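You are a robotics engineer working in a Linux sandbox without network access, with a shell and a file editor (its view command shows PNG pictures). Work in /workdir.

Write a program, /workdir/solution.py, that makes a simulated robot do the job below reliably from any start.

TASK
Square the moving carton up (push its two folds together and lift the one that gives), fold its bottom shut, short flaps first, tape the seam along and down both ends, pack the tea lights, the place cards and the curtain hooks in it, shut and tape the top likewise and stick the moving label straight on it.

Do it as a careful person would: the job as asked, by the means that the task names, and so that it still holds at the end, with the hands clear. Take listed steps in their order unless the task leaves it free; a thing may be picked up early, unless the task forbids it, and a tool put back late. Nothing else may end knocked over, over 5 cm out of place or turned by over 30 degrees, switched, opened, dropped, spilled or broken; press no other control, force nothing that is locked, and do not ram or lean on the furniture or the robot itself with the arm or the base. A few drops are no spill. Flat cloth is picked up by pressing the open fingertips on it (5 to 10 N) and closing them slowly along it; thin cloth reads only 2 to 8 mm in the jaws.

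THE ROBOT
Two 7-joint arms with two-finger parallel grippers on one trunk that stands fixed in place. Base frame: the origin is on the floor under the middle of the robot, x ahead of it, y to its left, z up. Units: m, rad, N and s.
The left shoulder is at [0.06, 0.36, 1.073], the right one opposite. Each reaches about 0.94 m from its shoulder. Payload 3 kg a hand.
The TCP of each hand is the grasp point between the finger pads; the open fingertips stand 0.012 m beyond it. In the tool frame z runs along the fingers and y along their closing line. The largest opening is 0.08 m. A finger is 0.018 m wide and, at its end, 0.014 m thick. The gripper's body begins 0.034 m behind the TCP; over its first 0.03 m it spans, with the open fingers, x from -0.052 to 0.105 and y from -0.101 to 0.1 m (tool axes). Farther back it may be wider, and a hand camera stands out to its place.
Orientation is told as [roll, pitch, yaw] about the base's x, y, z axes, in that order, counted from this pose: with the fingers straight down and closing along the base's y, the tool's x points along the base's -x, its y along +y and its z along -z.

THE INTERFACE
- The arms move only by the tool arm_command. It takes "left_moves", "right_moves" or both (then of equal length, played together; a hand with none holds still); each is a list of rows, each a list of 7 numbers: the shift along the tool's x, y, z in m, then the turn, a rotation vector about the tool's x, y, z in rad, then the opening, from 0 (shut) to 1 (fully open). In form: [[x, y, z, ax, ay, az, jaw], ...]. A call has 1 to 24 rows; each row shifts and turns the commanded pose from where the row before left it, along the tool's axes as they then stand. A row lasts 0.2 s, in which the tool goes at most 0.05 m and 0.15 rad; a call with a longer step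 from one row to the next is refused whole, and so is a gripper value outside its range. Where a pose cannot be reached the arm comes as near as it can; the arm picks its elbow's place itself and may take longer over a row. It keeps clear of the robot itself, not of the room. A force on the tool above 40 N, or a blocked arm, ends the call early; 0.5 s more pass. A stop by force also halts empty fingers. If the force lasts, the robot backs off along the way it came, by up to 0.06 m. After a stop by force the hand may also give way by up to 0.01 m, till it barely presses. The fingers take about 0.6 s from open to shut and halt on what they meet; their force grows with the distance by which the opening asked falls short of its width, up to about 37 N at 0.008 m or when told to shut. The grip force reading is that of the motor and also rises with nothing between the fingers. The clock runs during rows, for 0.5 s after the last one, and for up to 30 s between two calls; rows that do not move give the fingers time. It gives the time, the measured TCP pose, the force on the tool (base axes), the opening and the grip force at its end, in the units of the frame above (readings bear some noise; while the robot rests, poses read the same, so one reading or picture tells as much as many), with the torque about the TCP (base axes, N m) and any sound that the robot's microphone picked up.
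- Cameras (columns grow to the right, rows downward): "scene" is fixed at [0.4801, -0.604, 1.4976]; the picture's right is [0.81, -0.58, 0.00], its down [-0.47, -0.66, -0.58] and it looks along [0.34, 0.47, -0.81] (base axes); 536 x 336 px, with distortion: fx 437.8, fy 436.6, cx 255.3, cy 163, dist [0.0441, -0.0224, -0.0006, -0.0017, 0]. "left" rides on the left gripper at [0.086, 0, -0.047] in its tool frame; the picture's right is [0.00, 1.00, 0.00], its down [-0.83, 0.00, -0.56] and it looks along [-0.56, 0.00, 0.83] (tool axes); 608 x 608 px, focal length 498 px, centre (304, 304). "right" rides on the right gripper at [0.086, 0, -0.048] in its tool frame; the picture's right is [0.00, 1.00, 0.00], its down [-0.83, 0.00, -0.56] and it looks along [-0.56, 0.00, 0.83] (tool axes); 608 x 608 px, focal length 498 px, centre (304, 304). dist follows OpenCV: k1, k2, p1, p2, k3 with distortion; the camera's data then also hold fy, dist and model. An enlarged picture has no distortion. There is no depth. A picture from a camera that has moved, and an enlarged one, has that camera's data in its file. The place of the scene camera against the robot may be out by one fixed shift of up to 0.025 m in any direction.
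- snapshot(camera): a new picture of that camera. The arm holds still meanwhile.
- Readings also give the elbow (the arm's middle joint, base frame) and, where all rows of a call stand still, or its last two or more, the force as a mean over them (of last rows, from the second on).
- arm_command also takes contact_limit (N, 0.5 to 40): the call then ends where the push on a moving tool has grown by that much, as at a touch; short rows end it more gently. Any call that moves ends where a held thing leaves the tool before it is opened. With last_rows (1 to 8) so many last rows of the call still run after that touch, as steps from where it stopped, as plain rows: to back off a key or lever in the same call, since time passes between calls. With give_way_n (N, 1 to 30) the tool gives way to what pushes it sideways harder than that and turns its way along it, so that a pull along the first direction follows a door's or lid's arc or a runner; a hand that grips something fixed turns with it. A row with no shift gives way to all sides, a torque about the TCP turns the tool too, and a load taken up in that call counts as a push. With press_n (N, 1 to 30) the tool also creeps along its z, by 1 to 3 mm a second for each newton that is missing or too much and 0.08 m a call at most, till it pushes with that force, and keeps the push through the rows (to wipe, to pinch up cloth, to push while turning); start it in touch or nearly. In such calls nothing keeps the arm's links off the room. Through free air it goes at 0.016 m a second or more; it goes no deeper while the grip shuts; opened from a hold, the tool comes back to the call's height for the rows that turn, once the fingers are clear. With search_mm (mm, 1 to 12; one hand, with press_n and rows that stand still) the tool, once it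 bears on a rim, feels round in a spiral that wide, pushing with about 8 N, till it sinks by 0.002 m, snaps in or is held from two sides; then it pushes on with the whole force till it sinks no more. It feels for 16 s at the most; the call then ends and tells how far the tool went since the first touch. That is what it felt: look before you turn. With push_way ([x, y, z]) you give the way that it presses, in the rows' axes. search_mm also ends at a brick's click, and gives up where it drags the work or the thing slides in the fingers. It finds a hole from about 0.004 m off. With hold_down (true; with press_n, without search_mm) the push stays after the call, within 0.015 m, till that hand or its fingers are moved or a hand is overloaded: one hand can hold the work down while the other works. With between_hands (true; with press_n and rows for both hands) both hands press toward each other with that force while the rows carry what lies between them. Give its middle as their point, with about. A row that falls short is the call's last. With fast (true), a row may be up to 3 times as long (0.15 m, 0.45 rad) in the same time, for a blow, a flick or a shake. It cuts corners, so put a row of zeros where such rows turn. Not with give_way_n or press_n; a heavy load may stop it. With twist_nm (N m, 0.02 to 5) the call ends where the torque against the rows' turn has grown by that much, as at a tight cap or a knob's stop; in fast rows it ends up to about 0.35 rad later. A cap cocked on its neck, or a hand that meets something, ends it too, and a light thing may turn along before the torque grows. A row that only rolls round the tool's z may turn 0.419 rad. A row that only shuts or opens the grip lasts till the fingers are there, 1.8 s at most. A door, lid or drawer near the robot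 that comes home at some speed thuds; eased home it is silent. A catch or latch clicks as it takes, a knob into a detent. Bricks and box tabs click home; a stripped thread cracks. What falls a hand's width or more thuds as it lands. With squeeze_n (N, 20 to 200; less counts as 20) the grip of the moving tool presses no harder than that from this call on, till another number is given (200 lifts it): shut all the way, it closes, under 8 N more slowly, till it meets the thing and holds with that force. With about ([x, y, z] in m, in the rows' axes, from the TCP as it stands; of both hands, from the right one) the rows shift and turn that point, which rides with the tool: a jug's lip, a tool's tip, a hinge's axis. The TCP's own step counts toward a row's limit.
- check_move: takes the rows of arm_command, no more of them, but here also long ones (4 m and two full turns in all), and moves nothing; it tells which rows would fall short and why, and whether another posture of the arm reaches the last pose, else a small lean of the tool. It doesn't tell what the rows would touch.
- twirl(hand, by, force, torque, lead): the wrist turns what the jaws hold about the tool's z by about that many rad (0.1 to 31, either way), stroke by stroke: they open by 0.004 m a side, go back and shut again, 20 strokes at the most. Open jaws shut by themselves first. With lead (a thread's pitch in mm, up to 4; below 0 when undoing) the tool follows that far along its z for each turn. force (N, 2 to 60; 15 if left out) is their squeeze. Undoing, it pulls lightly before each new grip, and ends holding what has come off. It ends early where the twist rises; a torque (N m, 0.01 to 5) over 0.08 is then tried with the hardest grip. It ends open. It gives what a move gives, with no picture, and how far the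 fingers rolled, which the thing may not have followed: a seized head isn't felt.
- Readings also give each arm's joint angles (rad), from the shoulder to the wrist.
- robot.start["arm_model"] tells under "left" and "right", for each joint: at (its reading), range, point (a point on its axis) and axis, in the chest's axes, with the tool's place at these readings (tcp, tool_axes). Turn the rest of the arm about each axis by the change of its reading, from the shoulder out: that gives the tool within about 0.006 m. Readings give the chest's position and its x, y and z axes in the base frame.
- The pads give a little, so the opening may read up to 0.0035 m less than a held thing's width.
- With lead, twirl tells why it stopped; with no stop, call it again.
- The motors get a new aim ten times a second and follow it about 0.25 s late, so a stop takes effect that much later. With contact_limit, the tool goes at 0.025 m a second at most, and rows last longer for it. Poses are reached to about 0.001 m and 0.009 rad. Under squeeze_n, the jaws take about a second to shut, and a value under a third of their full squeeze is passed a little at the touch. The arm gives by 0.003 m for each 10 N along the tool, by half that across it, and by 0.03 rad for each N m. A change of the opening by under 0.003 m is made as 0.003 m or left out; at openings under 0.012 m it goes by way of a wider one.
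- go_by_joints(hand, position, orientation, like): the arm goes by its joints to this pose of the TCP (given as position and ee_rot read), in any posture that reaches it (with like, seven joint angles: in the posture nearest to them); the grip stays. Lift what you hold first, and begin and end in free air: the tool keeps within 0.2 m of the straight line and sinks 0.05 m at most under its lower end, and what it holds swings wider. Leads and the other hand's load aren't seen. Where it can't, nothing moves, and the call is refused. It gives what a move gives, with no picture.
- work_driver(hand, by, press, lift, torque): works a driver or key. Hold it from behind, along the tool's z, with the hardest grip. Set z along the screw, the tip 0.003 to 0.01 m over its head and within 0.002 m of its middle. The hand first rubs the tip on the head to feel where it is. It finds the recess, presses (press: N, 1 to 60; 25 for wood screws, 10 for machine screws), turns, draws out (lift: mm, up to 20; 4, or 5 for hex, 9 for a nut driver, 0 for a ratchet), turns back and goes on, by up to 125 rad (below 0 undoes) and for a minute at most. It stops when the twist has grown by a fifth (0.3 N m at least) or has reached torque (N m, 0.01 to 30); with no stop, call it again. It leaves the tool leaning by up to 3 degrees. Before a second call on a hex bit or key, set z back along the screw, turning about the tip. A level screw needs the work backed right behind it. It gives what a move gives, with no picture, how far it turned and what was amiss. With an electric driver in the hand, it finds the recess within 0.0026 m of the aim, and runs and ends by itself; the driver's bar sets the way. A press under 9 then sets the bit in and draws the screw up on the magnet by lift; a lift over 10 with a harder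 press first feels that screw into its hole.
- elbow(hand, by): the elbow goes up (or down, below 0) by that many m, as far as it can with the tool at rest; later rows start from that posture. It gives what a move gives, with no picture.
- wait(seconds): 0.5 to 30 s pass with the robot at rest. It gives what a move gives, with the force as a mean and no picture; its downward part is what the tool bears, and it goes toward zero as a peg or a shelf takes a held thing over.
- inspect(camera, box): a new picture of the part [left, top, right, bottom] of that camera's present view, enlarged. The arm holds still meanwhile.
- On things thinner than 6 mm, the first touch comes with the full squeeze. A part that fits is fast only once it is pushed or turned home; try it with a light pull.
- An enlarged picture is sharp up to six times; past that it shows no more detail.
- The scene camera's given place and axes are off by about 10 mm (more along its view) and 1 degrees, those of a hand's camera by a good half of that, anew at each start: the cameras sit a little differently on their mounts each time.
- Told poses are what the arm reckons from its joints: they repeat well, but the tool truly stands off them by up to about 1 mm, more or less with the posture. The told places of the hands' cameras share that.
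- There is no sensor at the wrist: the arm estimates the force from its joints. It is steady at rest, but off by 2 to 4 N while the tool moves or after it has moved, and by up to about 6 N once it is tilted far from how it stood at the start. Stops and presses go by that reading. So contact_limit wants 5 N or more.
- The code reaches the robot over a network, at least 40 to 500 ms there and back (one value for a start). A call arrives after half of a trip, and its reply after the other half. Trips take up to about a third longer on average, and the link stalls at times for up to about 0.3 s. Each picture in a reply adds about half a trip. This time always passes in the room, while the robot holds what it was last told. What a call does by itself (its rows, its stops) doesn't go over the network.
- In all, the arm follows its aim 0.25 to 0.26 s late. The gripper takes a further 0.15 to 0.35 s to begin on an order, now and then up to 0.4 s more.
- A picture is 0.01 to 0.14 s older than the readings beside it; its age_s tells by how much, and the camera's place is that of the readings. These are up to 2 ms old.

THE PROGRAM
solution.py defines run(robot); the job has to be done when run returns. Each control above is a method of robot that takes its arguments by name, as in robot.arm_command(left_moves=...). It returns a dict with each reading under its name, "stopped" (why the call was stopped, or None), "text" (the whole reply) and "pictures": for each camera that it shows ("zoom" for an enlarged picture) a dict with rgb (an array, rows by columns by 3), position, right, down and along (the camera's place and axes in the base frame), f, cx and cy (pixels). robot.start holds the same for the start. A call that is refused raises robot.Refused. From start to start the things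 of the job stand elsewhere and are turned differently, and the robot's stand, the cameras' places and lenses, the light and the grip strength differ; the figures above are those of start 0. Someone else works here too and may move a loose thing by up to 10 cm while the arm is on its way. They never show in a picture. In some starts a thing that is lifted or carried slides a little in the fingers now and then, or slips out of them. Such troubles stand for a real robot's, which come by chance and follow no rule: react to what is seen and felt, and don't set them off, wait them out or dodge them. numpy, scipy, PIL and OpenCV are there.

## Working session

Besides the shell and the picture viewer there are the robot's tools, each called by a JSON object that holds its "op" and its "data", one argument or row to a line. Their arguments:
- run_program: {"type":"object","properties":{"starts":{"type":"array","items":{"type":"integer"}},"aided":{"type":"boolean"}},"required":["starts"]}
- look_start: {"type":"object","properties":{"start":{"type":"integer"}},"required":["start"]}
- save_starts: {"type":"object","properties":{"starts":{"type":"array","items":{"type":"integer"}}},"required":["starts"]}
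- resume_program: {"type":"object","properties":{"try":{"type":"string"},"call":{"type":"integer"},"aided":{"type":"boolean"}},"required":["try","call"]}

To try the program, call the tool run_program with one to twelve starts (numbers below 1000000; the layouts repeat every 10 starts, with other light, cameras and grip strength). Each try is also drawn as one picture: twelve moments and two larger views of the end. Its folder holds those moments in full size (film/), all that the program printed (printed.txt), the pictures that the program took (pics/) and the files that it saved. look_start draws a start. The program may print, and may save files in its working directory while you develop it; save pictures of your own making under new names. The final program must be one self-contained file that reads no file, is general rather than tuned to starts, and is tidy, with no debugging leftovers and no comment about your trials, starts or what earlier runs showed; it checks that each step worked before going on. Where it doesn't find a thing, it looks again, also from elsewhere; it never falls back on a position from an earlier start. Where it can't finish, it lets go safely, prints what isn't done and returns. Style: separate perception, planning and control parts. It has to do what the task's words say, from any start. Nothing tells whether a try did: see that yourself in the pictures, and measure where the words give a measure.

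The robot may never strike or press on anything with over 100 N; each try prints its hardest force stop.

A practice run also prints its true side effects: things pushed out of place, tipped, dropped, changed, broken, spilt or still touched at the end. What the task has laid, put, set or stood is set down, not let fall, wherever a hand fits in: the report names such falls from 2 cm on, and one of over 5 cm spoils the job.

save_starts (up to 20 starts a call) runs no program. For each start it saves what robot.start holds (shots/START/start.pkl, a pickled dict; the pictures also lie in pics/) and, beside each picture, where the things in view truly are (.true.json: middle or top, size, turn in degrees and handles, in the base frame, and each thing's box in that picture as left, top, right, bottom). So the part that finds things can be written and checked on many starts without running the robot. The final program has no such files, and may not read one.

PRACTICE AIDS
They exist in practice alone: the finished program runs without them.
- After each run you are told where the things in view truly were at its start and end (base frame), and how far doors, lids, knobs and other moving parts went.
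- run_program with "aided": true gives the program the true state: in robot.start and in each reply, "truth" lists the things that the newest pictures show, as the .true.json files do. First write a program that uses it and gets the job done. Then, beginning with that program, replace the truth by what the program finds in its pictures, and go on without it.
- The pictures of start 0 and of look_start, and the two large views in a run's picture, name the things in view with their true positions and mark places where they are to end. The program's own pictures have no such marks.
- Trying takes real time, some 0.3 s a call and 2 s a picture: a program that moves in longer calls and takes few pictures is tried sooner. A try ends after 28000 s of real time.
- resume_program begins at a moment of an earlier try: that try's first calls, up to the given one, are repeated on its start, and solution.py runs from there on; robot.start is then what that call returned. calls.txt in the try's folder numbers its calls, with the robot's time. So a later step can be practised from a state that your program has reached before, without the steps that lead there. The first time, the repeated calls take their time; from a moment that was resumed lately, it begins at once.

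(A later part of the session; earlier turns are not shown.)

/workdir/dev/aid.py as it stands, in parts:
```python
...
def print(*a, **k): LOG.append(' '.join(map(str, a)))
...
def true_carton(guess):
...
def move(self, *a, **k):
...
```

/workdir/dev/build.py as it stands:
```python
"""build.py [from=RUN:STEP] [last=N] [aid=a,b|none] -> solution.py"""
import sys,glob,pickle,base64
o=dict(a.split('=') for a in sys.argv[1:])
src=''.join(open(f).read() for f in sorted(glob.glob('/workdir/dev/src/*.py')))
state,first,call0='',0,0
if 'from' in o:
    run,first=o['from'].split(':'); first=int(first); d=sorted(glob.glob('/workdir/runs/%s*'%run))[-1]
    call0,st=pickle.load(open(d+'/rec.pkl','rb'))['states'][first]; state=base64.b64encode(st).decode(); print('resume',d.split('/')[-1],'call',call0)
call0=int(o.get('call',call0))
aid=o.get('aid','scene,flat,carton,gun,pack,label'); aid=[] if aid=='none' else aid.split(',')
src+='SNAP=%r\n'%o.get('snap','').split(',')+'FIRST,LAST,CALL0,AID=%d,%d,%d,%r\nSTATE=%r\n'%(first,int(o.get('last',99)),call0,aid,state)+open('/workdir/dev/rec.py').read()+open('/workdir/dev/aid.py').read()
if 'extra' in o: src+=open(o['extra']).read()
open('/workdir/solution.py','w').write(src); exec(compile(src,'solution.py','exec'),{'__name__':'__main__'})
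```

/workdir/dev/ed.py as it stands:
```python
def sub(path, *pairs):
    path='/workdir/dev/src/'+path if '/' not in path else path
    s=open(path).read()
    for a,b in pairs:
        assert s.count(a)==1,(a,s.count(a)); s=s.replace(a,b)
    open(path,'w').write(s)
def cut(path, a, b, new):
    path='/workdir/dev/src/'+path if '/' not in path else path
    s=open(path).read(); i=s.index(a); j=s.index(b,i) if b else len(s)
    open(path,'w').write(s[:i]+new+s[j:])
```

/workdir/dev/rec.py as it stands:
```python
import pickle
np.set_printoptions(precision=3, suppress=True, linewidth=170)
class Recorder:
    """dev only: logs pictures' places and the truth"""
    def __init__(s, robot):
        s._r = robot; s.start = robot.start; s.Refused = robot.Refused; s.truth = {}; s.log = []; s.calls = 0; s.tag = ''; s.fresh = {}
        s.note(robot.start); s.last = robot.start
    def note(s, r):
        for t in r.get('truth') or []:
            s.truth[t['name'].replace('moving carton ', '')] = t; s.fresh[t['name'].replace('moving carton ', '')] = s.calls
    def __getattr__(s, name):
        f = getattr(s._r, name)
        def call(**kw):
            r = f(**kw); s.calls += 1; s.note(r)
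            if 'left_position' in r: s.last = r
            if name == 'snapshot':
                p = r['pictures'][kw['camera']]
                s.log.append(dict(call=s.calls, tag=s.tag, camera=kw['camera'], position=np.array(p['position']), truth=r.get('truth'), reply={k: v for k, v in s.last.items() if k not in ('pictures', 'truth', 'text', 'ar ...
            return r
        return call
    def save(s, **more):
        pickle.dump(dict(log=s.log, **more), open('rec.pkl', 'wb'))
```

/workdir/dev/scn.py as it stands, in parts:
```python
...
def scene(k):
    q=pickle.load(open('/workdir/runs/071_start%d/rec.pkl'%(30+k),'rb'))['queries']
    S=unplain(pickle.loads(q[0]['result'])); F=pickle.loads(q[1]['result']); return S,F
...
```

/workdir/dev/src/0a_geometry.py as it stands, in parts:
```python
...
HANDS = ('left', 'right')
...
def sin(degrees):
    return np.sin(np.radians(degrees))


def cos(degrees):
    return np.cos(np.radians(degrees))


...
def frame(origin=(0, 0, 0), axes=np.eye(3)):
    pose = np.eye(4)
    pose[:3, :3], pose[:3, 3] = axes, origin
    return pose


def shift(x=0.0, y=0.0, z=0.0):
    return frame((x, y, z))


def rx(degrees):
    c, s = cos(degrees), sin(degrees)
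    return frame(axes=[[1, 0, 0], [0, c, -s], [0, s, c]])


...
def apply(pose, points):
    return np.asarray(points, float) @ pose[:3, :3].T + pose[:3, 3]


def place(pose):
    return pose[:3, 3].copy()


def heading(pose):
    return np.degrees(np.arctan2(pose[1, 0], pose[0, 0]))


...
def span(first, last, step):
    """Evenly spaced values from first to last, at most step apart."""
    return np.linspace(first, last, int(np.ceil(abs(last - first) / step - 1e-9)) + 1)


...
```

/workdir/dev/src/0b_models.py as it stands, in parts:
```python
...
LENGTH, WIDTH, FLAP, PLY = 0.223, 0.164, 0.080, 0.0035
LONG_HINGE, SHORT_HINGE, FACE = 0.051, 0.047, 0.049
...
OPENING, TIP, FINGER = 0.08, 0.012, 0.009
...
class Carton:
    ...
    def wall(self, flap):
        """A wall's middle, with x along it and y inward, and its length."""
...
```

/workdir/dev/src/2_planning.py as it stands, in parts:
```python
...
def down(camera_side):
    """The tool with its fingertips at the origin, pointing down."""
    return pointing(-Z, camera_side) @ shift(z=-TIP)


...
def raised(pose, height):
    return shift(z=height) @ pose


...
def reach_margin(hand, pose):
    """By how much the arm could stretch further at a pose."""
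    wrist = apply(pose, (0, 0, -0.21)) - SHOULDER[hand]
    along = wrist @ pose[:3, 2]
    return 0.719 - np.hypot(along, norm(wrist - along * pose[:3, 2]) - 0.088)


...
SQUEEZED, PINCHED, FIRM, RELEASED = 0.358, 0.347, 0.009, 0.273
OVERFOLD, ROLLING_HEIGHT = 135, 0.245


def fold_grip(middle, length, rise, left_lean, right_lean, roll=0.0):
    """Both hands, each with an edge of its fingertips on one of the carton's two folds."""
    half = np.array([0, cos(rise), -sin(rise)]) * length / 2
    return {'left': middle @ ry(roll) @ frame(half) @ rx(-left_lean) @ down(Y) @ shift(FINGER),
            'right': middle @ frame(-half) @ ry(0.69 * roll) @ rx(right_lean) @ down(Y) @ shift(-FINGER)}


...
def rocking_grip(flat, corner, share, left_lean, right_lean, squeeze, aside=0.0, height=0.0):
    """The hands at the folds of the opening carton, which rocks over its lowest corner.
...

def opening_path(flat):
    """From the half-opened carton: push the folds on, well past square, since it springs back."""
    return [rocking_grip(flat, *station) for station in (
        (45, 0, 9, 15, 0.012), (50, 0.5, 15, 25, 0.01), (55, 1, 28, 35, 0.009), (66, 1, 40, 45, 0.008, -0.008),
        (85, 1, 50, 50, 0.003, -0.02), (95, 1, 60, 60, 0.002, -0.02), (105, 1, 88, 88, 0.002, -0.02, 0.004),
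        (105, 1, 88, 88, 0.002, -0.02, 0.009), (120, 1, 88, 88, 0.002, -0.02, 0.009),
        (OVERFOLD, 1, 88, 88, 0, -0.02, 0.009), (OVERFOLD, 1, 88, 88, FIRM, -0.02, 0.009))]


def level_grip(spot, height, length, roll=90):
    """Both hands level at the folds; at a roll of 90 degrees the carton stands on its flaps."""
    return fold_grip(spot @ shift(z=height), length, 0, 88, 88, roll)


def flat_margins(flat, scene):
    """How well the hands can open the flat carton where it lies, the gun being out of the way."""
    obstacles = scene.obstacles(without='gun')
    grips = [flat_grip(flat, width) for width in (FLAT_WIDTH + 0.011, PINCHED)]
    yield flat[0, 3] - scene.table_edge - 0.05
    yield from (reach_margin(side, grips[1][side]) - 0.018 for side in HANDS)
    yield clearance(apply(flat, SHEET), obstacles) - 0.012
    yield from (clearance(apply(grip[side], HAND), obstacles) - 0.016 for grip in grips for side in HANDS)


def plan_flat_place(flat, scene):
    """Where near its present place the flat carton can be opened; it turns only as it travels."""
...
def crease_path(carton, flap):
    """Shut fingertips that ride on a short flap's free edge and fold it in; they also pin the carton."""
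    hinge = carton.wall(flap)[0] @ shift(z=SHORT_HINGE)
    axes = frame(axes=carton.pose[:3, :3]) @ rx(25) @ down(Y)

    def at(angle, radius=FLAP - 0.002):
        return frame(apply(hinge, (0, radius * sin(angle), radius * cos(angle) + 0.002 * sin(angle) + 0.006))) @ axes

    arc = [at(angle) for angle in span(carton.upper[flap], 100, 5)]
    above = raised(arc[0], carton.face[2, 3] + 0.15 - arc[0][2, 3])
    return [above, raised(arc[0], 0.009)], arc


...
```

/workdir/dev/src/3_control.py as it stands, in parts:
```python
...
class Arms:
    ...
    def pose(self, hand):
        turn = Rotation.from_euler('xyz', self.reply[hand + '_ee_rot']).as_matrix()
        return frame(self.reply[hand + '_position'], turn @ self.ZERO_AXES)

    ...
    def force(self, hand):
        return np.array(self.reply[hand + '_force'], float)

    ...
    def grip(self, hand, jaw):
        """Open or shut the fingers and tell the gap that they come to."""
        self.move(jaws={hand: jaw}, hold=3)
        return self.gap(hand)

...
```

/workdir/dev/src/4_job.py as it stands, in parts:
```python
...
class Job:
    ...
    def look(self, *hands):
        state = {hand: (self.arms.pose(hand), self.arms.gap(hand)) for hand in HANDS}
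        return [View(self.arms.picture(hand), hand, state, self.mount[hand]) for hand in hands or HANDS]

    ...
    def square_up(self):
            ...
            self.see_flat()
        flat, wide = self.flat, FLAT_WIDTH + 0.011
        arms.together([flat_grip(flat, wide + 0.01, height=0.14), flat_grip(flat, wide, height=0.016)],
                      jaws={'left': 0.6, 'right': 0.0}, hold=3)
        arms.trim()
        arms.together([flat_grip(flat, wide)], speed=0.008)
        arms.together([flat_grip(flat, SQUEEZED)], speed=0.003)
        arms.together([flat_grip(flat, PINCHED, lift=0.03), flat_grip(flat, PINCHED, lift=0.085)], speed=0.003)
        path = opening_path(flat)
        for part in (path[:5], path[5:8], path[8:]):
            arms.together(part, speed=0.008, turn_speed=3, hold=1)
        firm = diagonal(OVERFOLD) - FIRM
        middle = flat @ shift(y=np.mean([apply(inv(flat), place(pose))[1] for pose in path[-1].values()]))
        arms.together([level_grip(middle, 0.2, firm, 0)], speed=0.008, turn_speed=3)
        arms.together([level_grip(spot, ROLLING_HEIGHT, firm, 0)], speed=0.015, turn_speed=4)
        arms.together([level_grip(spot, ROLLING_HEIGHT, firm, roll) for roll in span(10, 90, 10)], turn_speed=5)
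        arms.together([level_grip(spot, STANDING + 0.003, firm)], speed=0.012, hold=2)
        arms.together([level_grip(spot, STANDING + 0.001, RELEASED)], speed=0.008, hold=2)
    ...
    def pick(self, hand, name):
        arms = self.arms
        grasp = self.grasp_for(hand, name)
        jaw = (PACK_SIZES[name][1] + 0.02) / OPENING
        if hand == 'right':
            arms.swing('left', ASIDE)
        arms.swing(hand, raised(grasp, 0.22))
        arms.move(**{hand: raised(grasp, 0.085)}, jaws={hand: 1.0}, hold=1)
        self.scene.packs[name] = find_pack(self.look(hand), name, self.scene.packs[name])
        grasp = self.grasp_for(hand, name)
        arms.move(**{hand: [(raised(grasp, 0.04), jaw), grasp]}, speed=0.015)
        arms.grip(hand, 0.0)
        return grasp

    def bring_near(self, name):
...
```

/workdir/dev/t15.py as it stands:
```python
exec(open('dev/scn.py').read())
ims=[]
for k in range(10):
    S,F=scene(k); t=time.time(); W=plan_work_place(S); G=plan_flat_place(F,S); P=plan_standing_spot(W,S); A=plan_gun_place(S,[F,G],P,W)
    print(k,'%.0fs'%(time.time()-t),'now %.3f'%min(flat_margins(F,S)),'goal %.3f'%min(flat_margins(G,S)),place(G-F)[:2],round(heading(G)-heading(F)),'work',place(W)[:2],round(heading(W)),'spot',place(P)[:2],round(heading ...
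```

View /workdir/v/a.png

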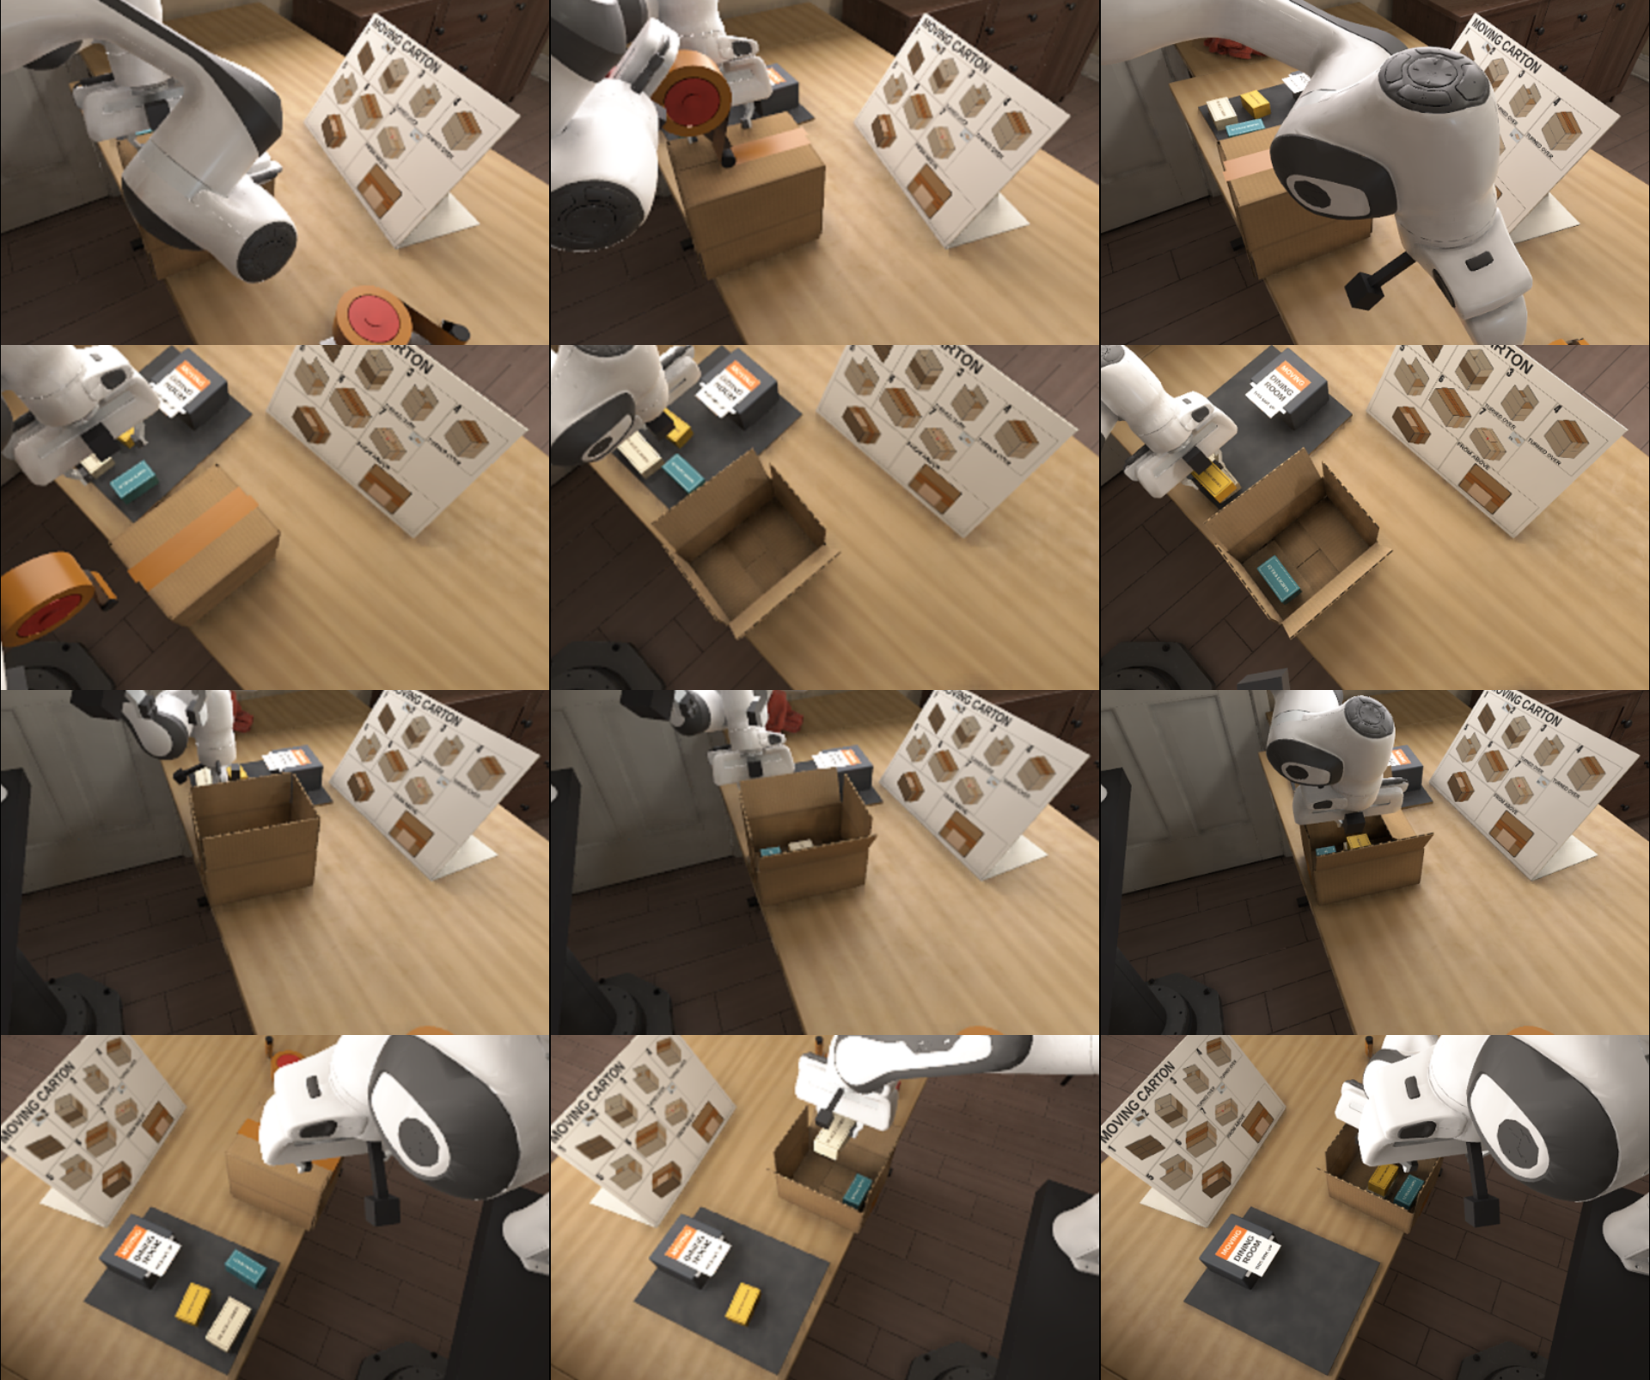

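```bash
cd /workdir; cat > dev/x5.py <<'E'
def fold_flaps(self):
    arms=self.arms
    for flap in (FAR,):
      for lean,depth in ((25,-0.001),(25,0),(25,0.001),(25,0.002),(25,0.004),(12,0),(12,0.001),(12,0.002),(12,0.004),(0,0),(0,0.001),(0,0.002),(0,0.004)):
        carton=self.carton
        hinge = carton.wall(flap)[0] @ shift(z=SHORT_HINGE); axes = frame(axes=carton.pose[:3, :3]) @ rx(lean) @ down(Y)
        def at(angle, radius=FLAP - depth): return frame(apply(hinge, (0, radius * sin(angle), radius * cos(angle) + 0.002 * sin(angle) + FINGER*sin(lean)))) @ axes
        a0=carton.upper[flap]
        arms.move(right=[raised(at(a0),0.06),raised(at(a0),0.009)],jaws={'right':0.0},hold=2); F0=arms.force('right')
        arms.move(right=at(a0),speed=0.008,hold=1); F1=arms.force('right')-F0
        arc=[at(a) for a in span(a0,a0+20,5)]
        arms.move(right=arc,speed=0.008); F2=arms.force('right')-F0
        self.look('left'); C,seen=true_carton(carton)
        print('lean',lean,'depth',depth,'a0',a0,np.round(F1),np.round(F2),'flap',seen.get(flap),np.round(place(inv(carton.pose)@C.pose)*1000))
        arms.move(right=arc[::-1],speed=0.008); arms.move(right=raised(at(a0),0.06)); self.look('left'); self.carton,seen=true_carton(carton)
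Job.fold_flaps=fold_flaps
E
python3 dev/build.py from=078_start48:3 last=4 extra=dev/x5.py
```

```text
resume 078_start48 call 66
```

{"op": "resume_program", "data": {
  "try": "078_start48",
  "call": 66,
  "aided": true
}}

```text
start 48: the program ran to its end; ended at 222 s after 92 calls; force stops 0; side effects: none; picture: runs/079_start48/film.png
truly, at the start (base frame, m): moving carton middle [0.71, -0.219, 0.742], turned -95.0 degrees; tea lights middle [0.635, 0.021, 0.77], turned -7.0 degrees; moving carton inside top [0.666, -0.215, 0.823], turned -95.0 degrees; place cards middle [0.614, 0.14, 0.764], turned -93.0 degrees; curtain hooks middle [0.699, 0.136, 0.766], turned -84.0 degrees; moving label middle [0.83, 0.088, 0.824], turned -89.0 degrees; moving carton back bottom flap middle [0.606, -0.37, 0.751], turned to 0.0 degrees (shut 90.0, open 0.0); moving carton back wall middle [0.697, -0.378, 0.751], turned to 178.0 degrees (shut 90.0, open 0.0); moving carton front bottom flap middle [0.619, -0.211, 0.742], turned to 0.0 degrees (shut 90.0, open 0.0); moving carton left bottom flap middle [0.626, -0.181, 0.748], turned to 0.0 degrees (shut 90.0, open 0.0); moving carton left wall middle [0.713, -0.188, 0.748], turned to 2.0 degrees (shut 90.0, open 0.0); moving carton back top flap middle [0.788, -0.386, 0.751], turned to 0.0 degrees (shut 90.0, open 0.0); black felt board middle [0.749, 0.097, 0.744], turned -89.0 degrees; moving carton front top flap middle [0.801, -0.226, 0.742], turned to 0.0 degrees (shut 90.0, open 0.0); moving carton left top flap middle [0.8, -0.196, 0.748], turned to 0.0 degrees (shut 90.0, open 0.0); label feeder middle [0.856, 0.088, 0.786], turned -89.0 degrees
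truly, at the end (base frame, m): moving carton middle [0.67, -0.134, 0.871], turned 174.0 degrees; tea lights middle [0.635, 0.021, 0.77], turned -7.0 degrees; moving carton inside top [0.662, -0.215, 0.916], turned 174.0 degrees; place cards middle [0.614, 0.14, 0.764], turned -93.0 degrees; curtain hooks middle [0.699, 0.136, 0.766], turned -84.0 degrees; moving label middle [0.83, 0.088, 0.824], turned -89.0 degrees; moving carton left bottom flap middle [0.758, -0.224, 0.958], turned to 12.4 degrees (shut 90.0, open 0.0); moving carton front bottom flap middle [0.67, -0.134, 0.963], turned to -0.0 degrees (shut 90.0, open 0.0); moving carton back bottom flap middle [0.64, -0.295, 0.963], turned to 0.1 degrees (shut 90.0, open 0.0); moving carton left wall middle [0.766, -0.225, 0.871], turned to 85.1 degrees (shut 90.0, open 0.0); moving carton right bottom flap middle [0.544, -0.203, 0.959], turned to -0.0 degrees (shut 90.0, open 0.0); moving carton back wall middle [0.64, -0.295, 0.871], turned to 94.9 degrees (shut 90.0, open 0.0); moving carton left top flap middle [0.766, -0.225, 0.784], turned to 0.0 degrees (shut 90.0, open 0.0); moving carton right wall middle [0.544, -0.203, 0.871], turned to 85.1 degrees (shut 90.0, open 0.0); moving carton front top flap middle [0.67, -0.134, 0.78], turned to 0.7 degrees (shut 90.0, open 0.0); moving carton back top flap middle [0.64, -0.293, 0.78], turned to 1.7 degrees (shut 90.0, open 0.0)
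truly, parts that move: moving carton back bottom flap turns from 90 (shut) to 0 (open) degrees: 0 at the start, -0.1 to 0.1 on the way, 0.1 at the end; moving carton back wall turns from 90 (shut) to 0 (open) degrees: 178 at the start, 45 to 178 on the way, 94.9 at the end; moving carton front bottom flap turns from 90 (shut) to 0 (open) degrees: 0 at the start, 0 to 0.1 on the way, -0 at the end; moving carton left bottom flap turns from 90 (shut) to 0 (open) degrees: 0 at the start, -1.5 to 29.5 on the way, 12.4 at the end; moving carton left wall turns from 90 (shut) to 0 (open) degrees: 2 at the start, 2 to 135 on the way, 85.1 at the end; moving carton back top flap turns from 90 (shut) to 0 (open) degrees: 0 at the start, -0.5 to 1.8 on the way, 1.7 at the end; moving carton front top flap turns from 90 (shut) to 0 (open) degrees: 0 at the start, 0 to 1.3 on the way, 0.7 at the end; moving carton left top flap turns from 90 (shut) to 0 (open) degrees: 0 at the start, 0 to 0 on the way, 0 at the end
   #155 fold_flaps:1409  r F[-2  2  6] e[ 0 -1  3]
```

```bash
cd /workdir; grep -v '^   #' $(ls -d runs/* | tail -1)/log.txt | cut -c1-200; cat > dev/t16.py <<'E'
exec(open('dev/scn.py').read())
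for k in range(10):
    S,F=scene(k); G=plan_flat_place(F,S)
    P=opening_path(G); print(k,round(heading(G)),[[round(1000*reach_margin(h,g[h])) for g in P[:8]+P[-1:]] for h in HANDS])
E
python3 dev/t16.py
```

```text
== 3 fold the bottom shut (call 66, 117 s)
lean 25 depth -0.001 a0 0.0 [-1.  1.  0.] [ 1. -1.  2.] flap 9.5 [-3. -0.  0.]
lean 25 depth 0 a0 -0.9 [ 0. -1. -0.] [ 1. -1.  2.] flap 10.1 [-4. -1.  0.]
lean 25 depth 0.001 a0 -1.5 [0. 1. 2.] [4. 1. 5.] flap 14.1 [-4. -0.  0.]
lean 25 depth 0.002 a0 -0.4 [-1.  0.  4.] [1. 2. 4.] flap 16.7 [-2. -1.  0.]
lean 25 depth 0.004 a0 2.5 [-2. -1.  8.] [ 1. -2.  8.] flap 20.4 [-0.  1.  0.]
lean 12 depth 0 a0 4.7 [1. 3. 0.] [6. 2. 2.] flap 18.4 [-3. -0.  0.]
lean 12 depth 0.001 a0 4.9 [ 1. -0.  4.] [ 3. -1.  6.] flap 21.0 [-3. -0.  0.]
lean 12 depth 0.002 a0 6.0 [-2. -1.  4.] [ 3. -0.  3.] flap 24.5 [-0. -1.  0.]
lean 12 depth 0.004 a0 7.6 [0. 0. 4.] [1. 1. 6.] flap 26.0 [ 0. -1.  0.]
lean 0 depth 0 a0 8.8 [-0. -1. -0.] [ 1. -1.  3.] flap 25.2 [-3.  1.  0.]
lean 0 depth 0.001 a0 9.0 [-2. -3.  2.] [ 2. -3.  3.] flap 26.9 [-1.  0.  0.]
lean 0 depth 0.002 a0 10.1 [-3. -2.  4.] [-0. -2.  5.] flap 29.0 [-0.  0.  0.]
lean 0 depth 0.004 a0 11.5 [ 0. -0.  5.] [0. 0. 9.] flap 29.5 [ 0. -1.  0.]
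0 -4 [[23, 35, 49, 55, 54, 55, 46, 47, 44], [154, 148, 138, 130, 130, 125, 104, 105, 126]]
1 -3 [[17, 32, 49, 57, 55, 58, 50, 51, 45], [179, 165, 146, 133, 132, 126, 100, 102, 135]]
2 0 [[16, 33, 54, 63, 60, 62, 56, 57, 47], [191, 168, 140, 122, 119, 111, 81, 83, 128]]
3 7 [[18, 34, 54, 63, 60, 63, 56, 57, 48], [97, 78, 56, 41, 39, 32, 7, 8, 46]]
4 16 [[14, 34, 58, 67, 61, 61, 55, 56, 42], [81, 50, 17, -5, -9, -20, -49, -48, 4]]
5 11 [[142, 159, 180, 188, 185, 187, 179, 180, 172], [165, 150, 131, 118, 116, 109, 84, 85, 120]]
6 23 [[96, 116, 140, 148, 142, 142, 136, 137, 124], [64, 37, 8, -12, -15, -24, -51, -50, -3]]
7 2 [[18, 35, 57, 66, 62, 65, 59, 60, 49], [179, 155, 127, 108, 105, 96, 67, 68, 114]]
8 -5 [[18, 31, 46, 53, 52, 53, 45, 46, 42], [177, 168, 154, 144, 143, 138, 115, 116, 143]]
9 1 [[16, 29, 45, 52, 51, 53, 45, 46, 41], [110, 100, 86, 77, 76, 71, 49, 50, 76]]
```

```bash
cd /workdir; python3 - <<'E'
exec(open('dev/ed.py').read())
sub('2_planning.py',("""    def at(angle, radius=FLAP - 0.002):
        return frame(apply(hinge, (0, radius * sin(angle), radius * cos(angle) + 0.002 * sin(angle) + 0.006))) @ axes
""","""    def at(angle, radius=FLAP - 0.0045):
        return frame(apply(hinge, (0, radius * sin(angle), radius * cos(angle) + 0.004 * sin(angle) + 0.004))) @ axes
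"""),("raised(arc[0], 0.009)], arc","raised(arc[0], 0.012)], arc"),
("""    yield flat[0, 3] - scene.table_edge - 0.05
    yield from (reach_margin(side, grips[1][side]) - 0.018 for side in HANDS)
""","""    inside = flat[0, 3] - scene.table_edge
    yield min(inside - 0.035, 0.15 * (inside - 0.06))
    yield from (reach_margin(side, grips[1][side]) - 0.018 for side in HANDS)
    yield reach_margin('right', rocking_grip(flat, *OPENING_STATIONS[6])['right']) - 0.012
"""))
cut('2_planning.py','def opening_path(flat):','def level_grip','')
sub('2_planning.py',("OVERFOLD, ROLLING_HEIGHT = 135, 0.245\n","""OVERFOLD, ROLLING_HEIGHT = 135, 0.245

# Arguments of rocking_grip: the folds are pushed well past square, since the carton springs back.
OPENING_STATIONS = ((45, 0, 9, 15, 0.012), (50, 0.5, 15, 25, 0.01), (55, 1, 28, 35, 0.009),
                    (66, 1, 40, 45, 0.008, -0.008), (85, 1, 50, 50, 0.003, -0.02), (95, 1, 60, 60, 0.002, -0.02),
                    (105, 1, 88, 88, 0.002, -0.02, 0.004), (105, 1, 88, 88, 0.002, -0.02, 0.009),
                    (120, 1, 88, 88, 0.002, -0.02, 0.009), (OVERFOLD, 1, 88, 88, 0, -0.02, 0.009),
                    (OVERFOLD, 1, 88, 88, FIRM, -0.02, 0.009))
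"""))
sub('4_job.py',("        path = opening_path(flat)\n","        path = [rocking_grip(flat, *station) for station in OPENING_STATIONS]\n"),
("        arms.move(**{hand: [(raised(grasp, 0.04), jaw), grasp]}, speed=0.015)\n        arms.grip(hand, 0.0)\n","        arms.move(**{hand: [(raised(grasp, 0.04), jaw), grasp]}, speed=0.015)\n        print('gap', name, arms.grip(hand, 0.0))\n        self.look(hand)\n"))
E
python3 dev/t15.py | cut -c1-150; python3 dev/build.py
```

```text
0 0s now -0.011 goal 0.007 [-0.01 -0.02] 0 work [ 0.66 -0.22] -5 spot [ 0.66 -0.26] 0 gun [ 0.   -0.05] 0.164
1 2s now -0.013 goal 0.002 [-0.06 -0.1 ] 0 work [ 0.67 -0.16] -5 spot [ 0.67 -0.28] 0 gun [-0.04 -0.1 ] 0.162
2 3s now -0.050 goal -0.000 [-0.12 -0.09] 5 work [ 0.65 -0.24] -5 spot [ 0.65 -0.36] 0 gun [ 0.   -0.06] 0.080
3 1s now -0.024 goal 0.004 [-0.01 -0.04] 0 work [ 0.67 -0.15] -5 spot [ 0.67 -0.25] 0 gun [ 0.   -0.09] 0.142
4 5s now -0.117 goal -0.003 [-0.14 -0.03] 10 work [ 0.68 -0.27] -2 spot [ 0.68 -0.38] 5 gun [ 0.   -0.03] 0.059
5 1s now -0.022 goal 0.001 [-0.08 -0.03] 0 work [ 0.68 -0.17] -7 spot [ 0.68 -0.22] 0 gun [ 0.   -0.09] 0.175
6 2s now -0.095 goal 0.001 [-0.08 -0.02] -5 work [ 0.67 -0.17] -5 spot [ 0.67 -0.28] 0 gun [ 0.   -0.09] 0.117
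7 4s now -0.053 goal 0.002 [-0.08 -0.08] 15 work [ 0.66 -0.24] -5 spot [ 0.66 -0.37] 0 gun [ 0.   -0.11] 0.061
8 1s now -0.017 goal 0.002 [-0.01  0.02] 0 work [ 0.65 -0.22] -2 spot [ 0.65 -0.31] 0 gun [ 0.   -0.03] 0.127
9 0s now -0.017 goal 0.000 [ 0.02 -0.02] 0 work [ 0.66 -0.22] -5 spot [ 0.66 -0.28] 0 gun [ 0.   -0.11] 0.115
```

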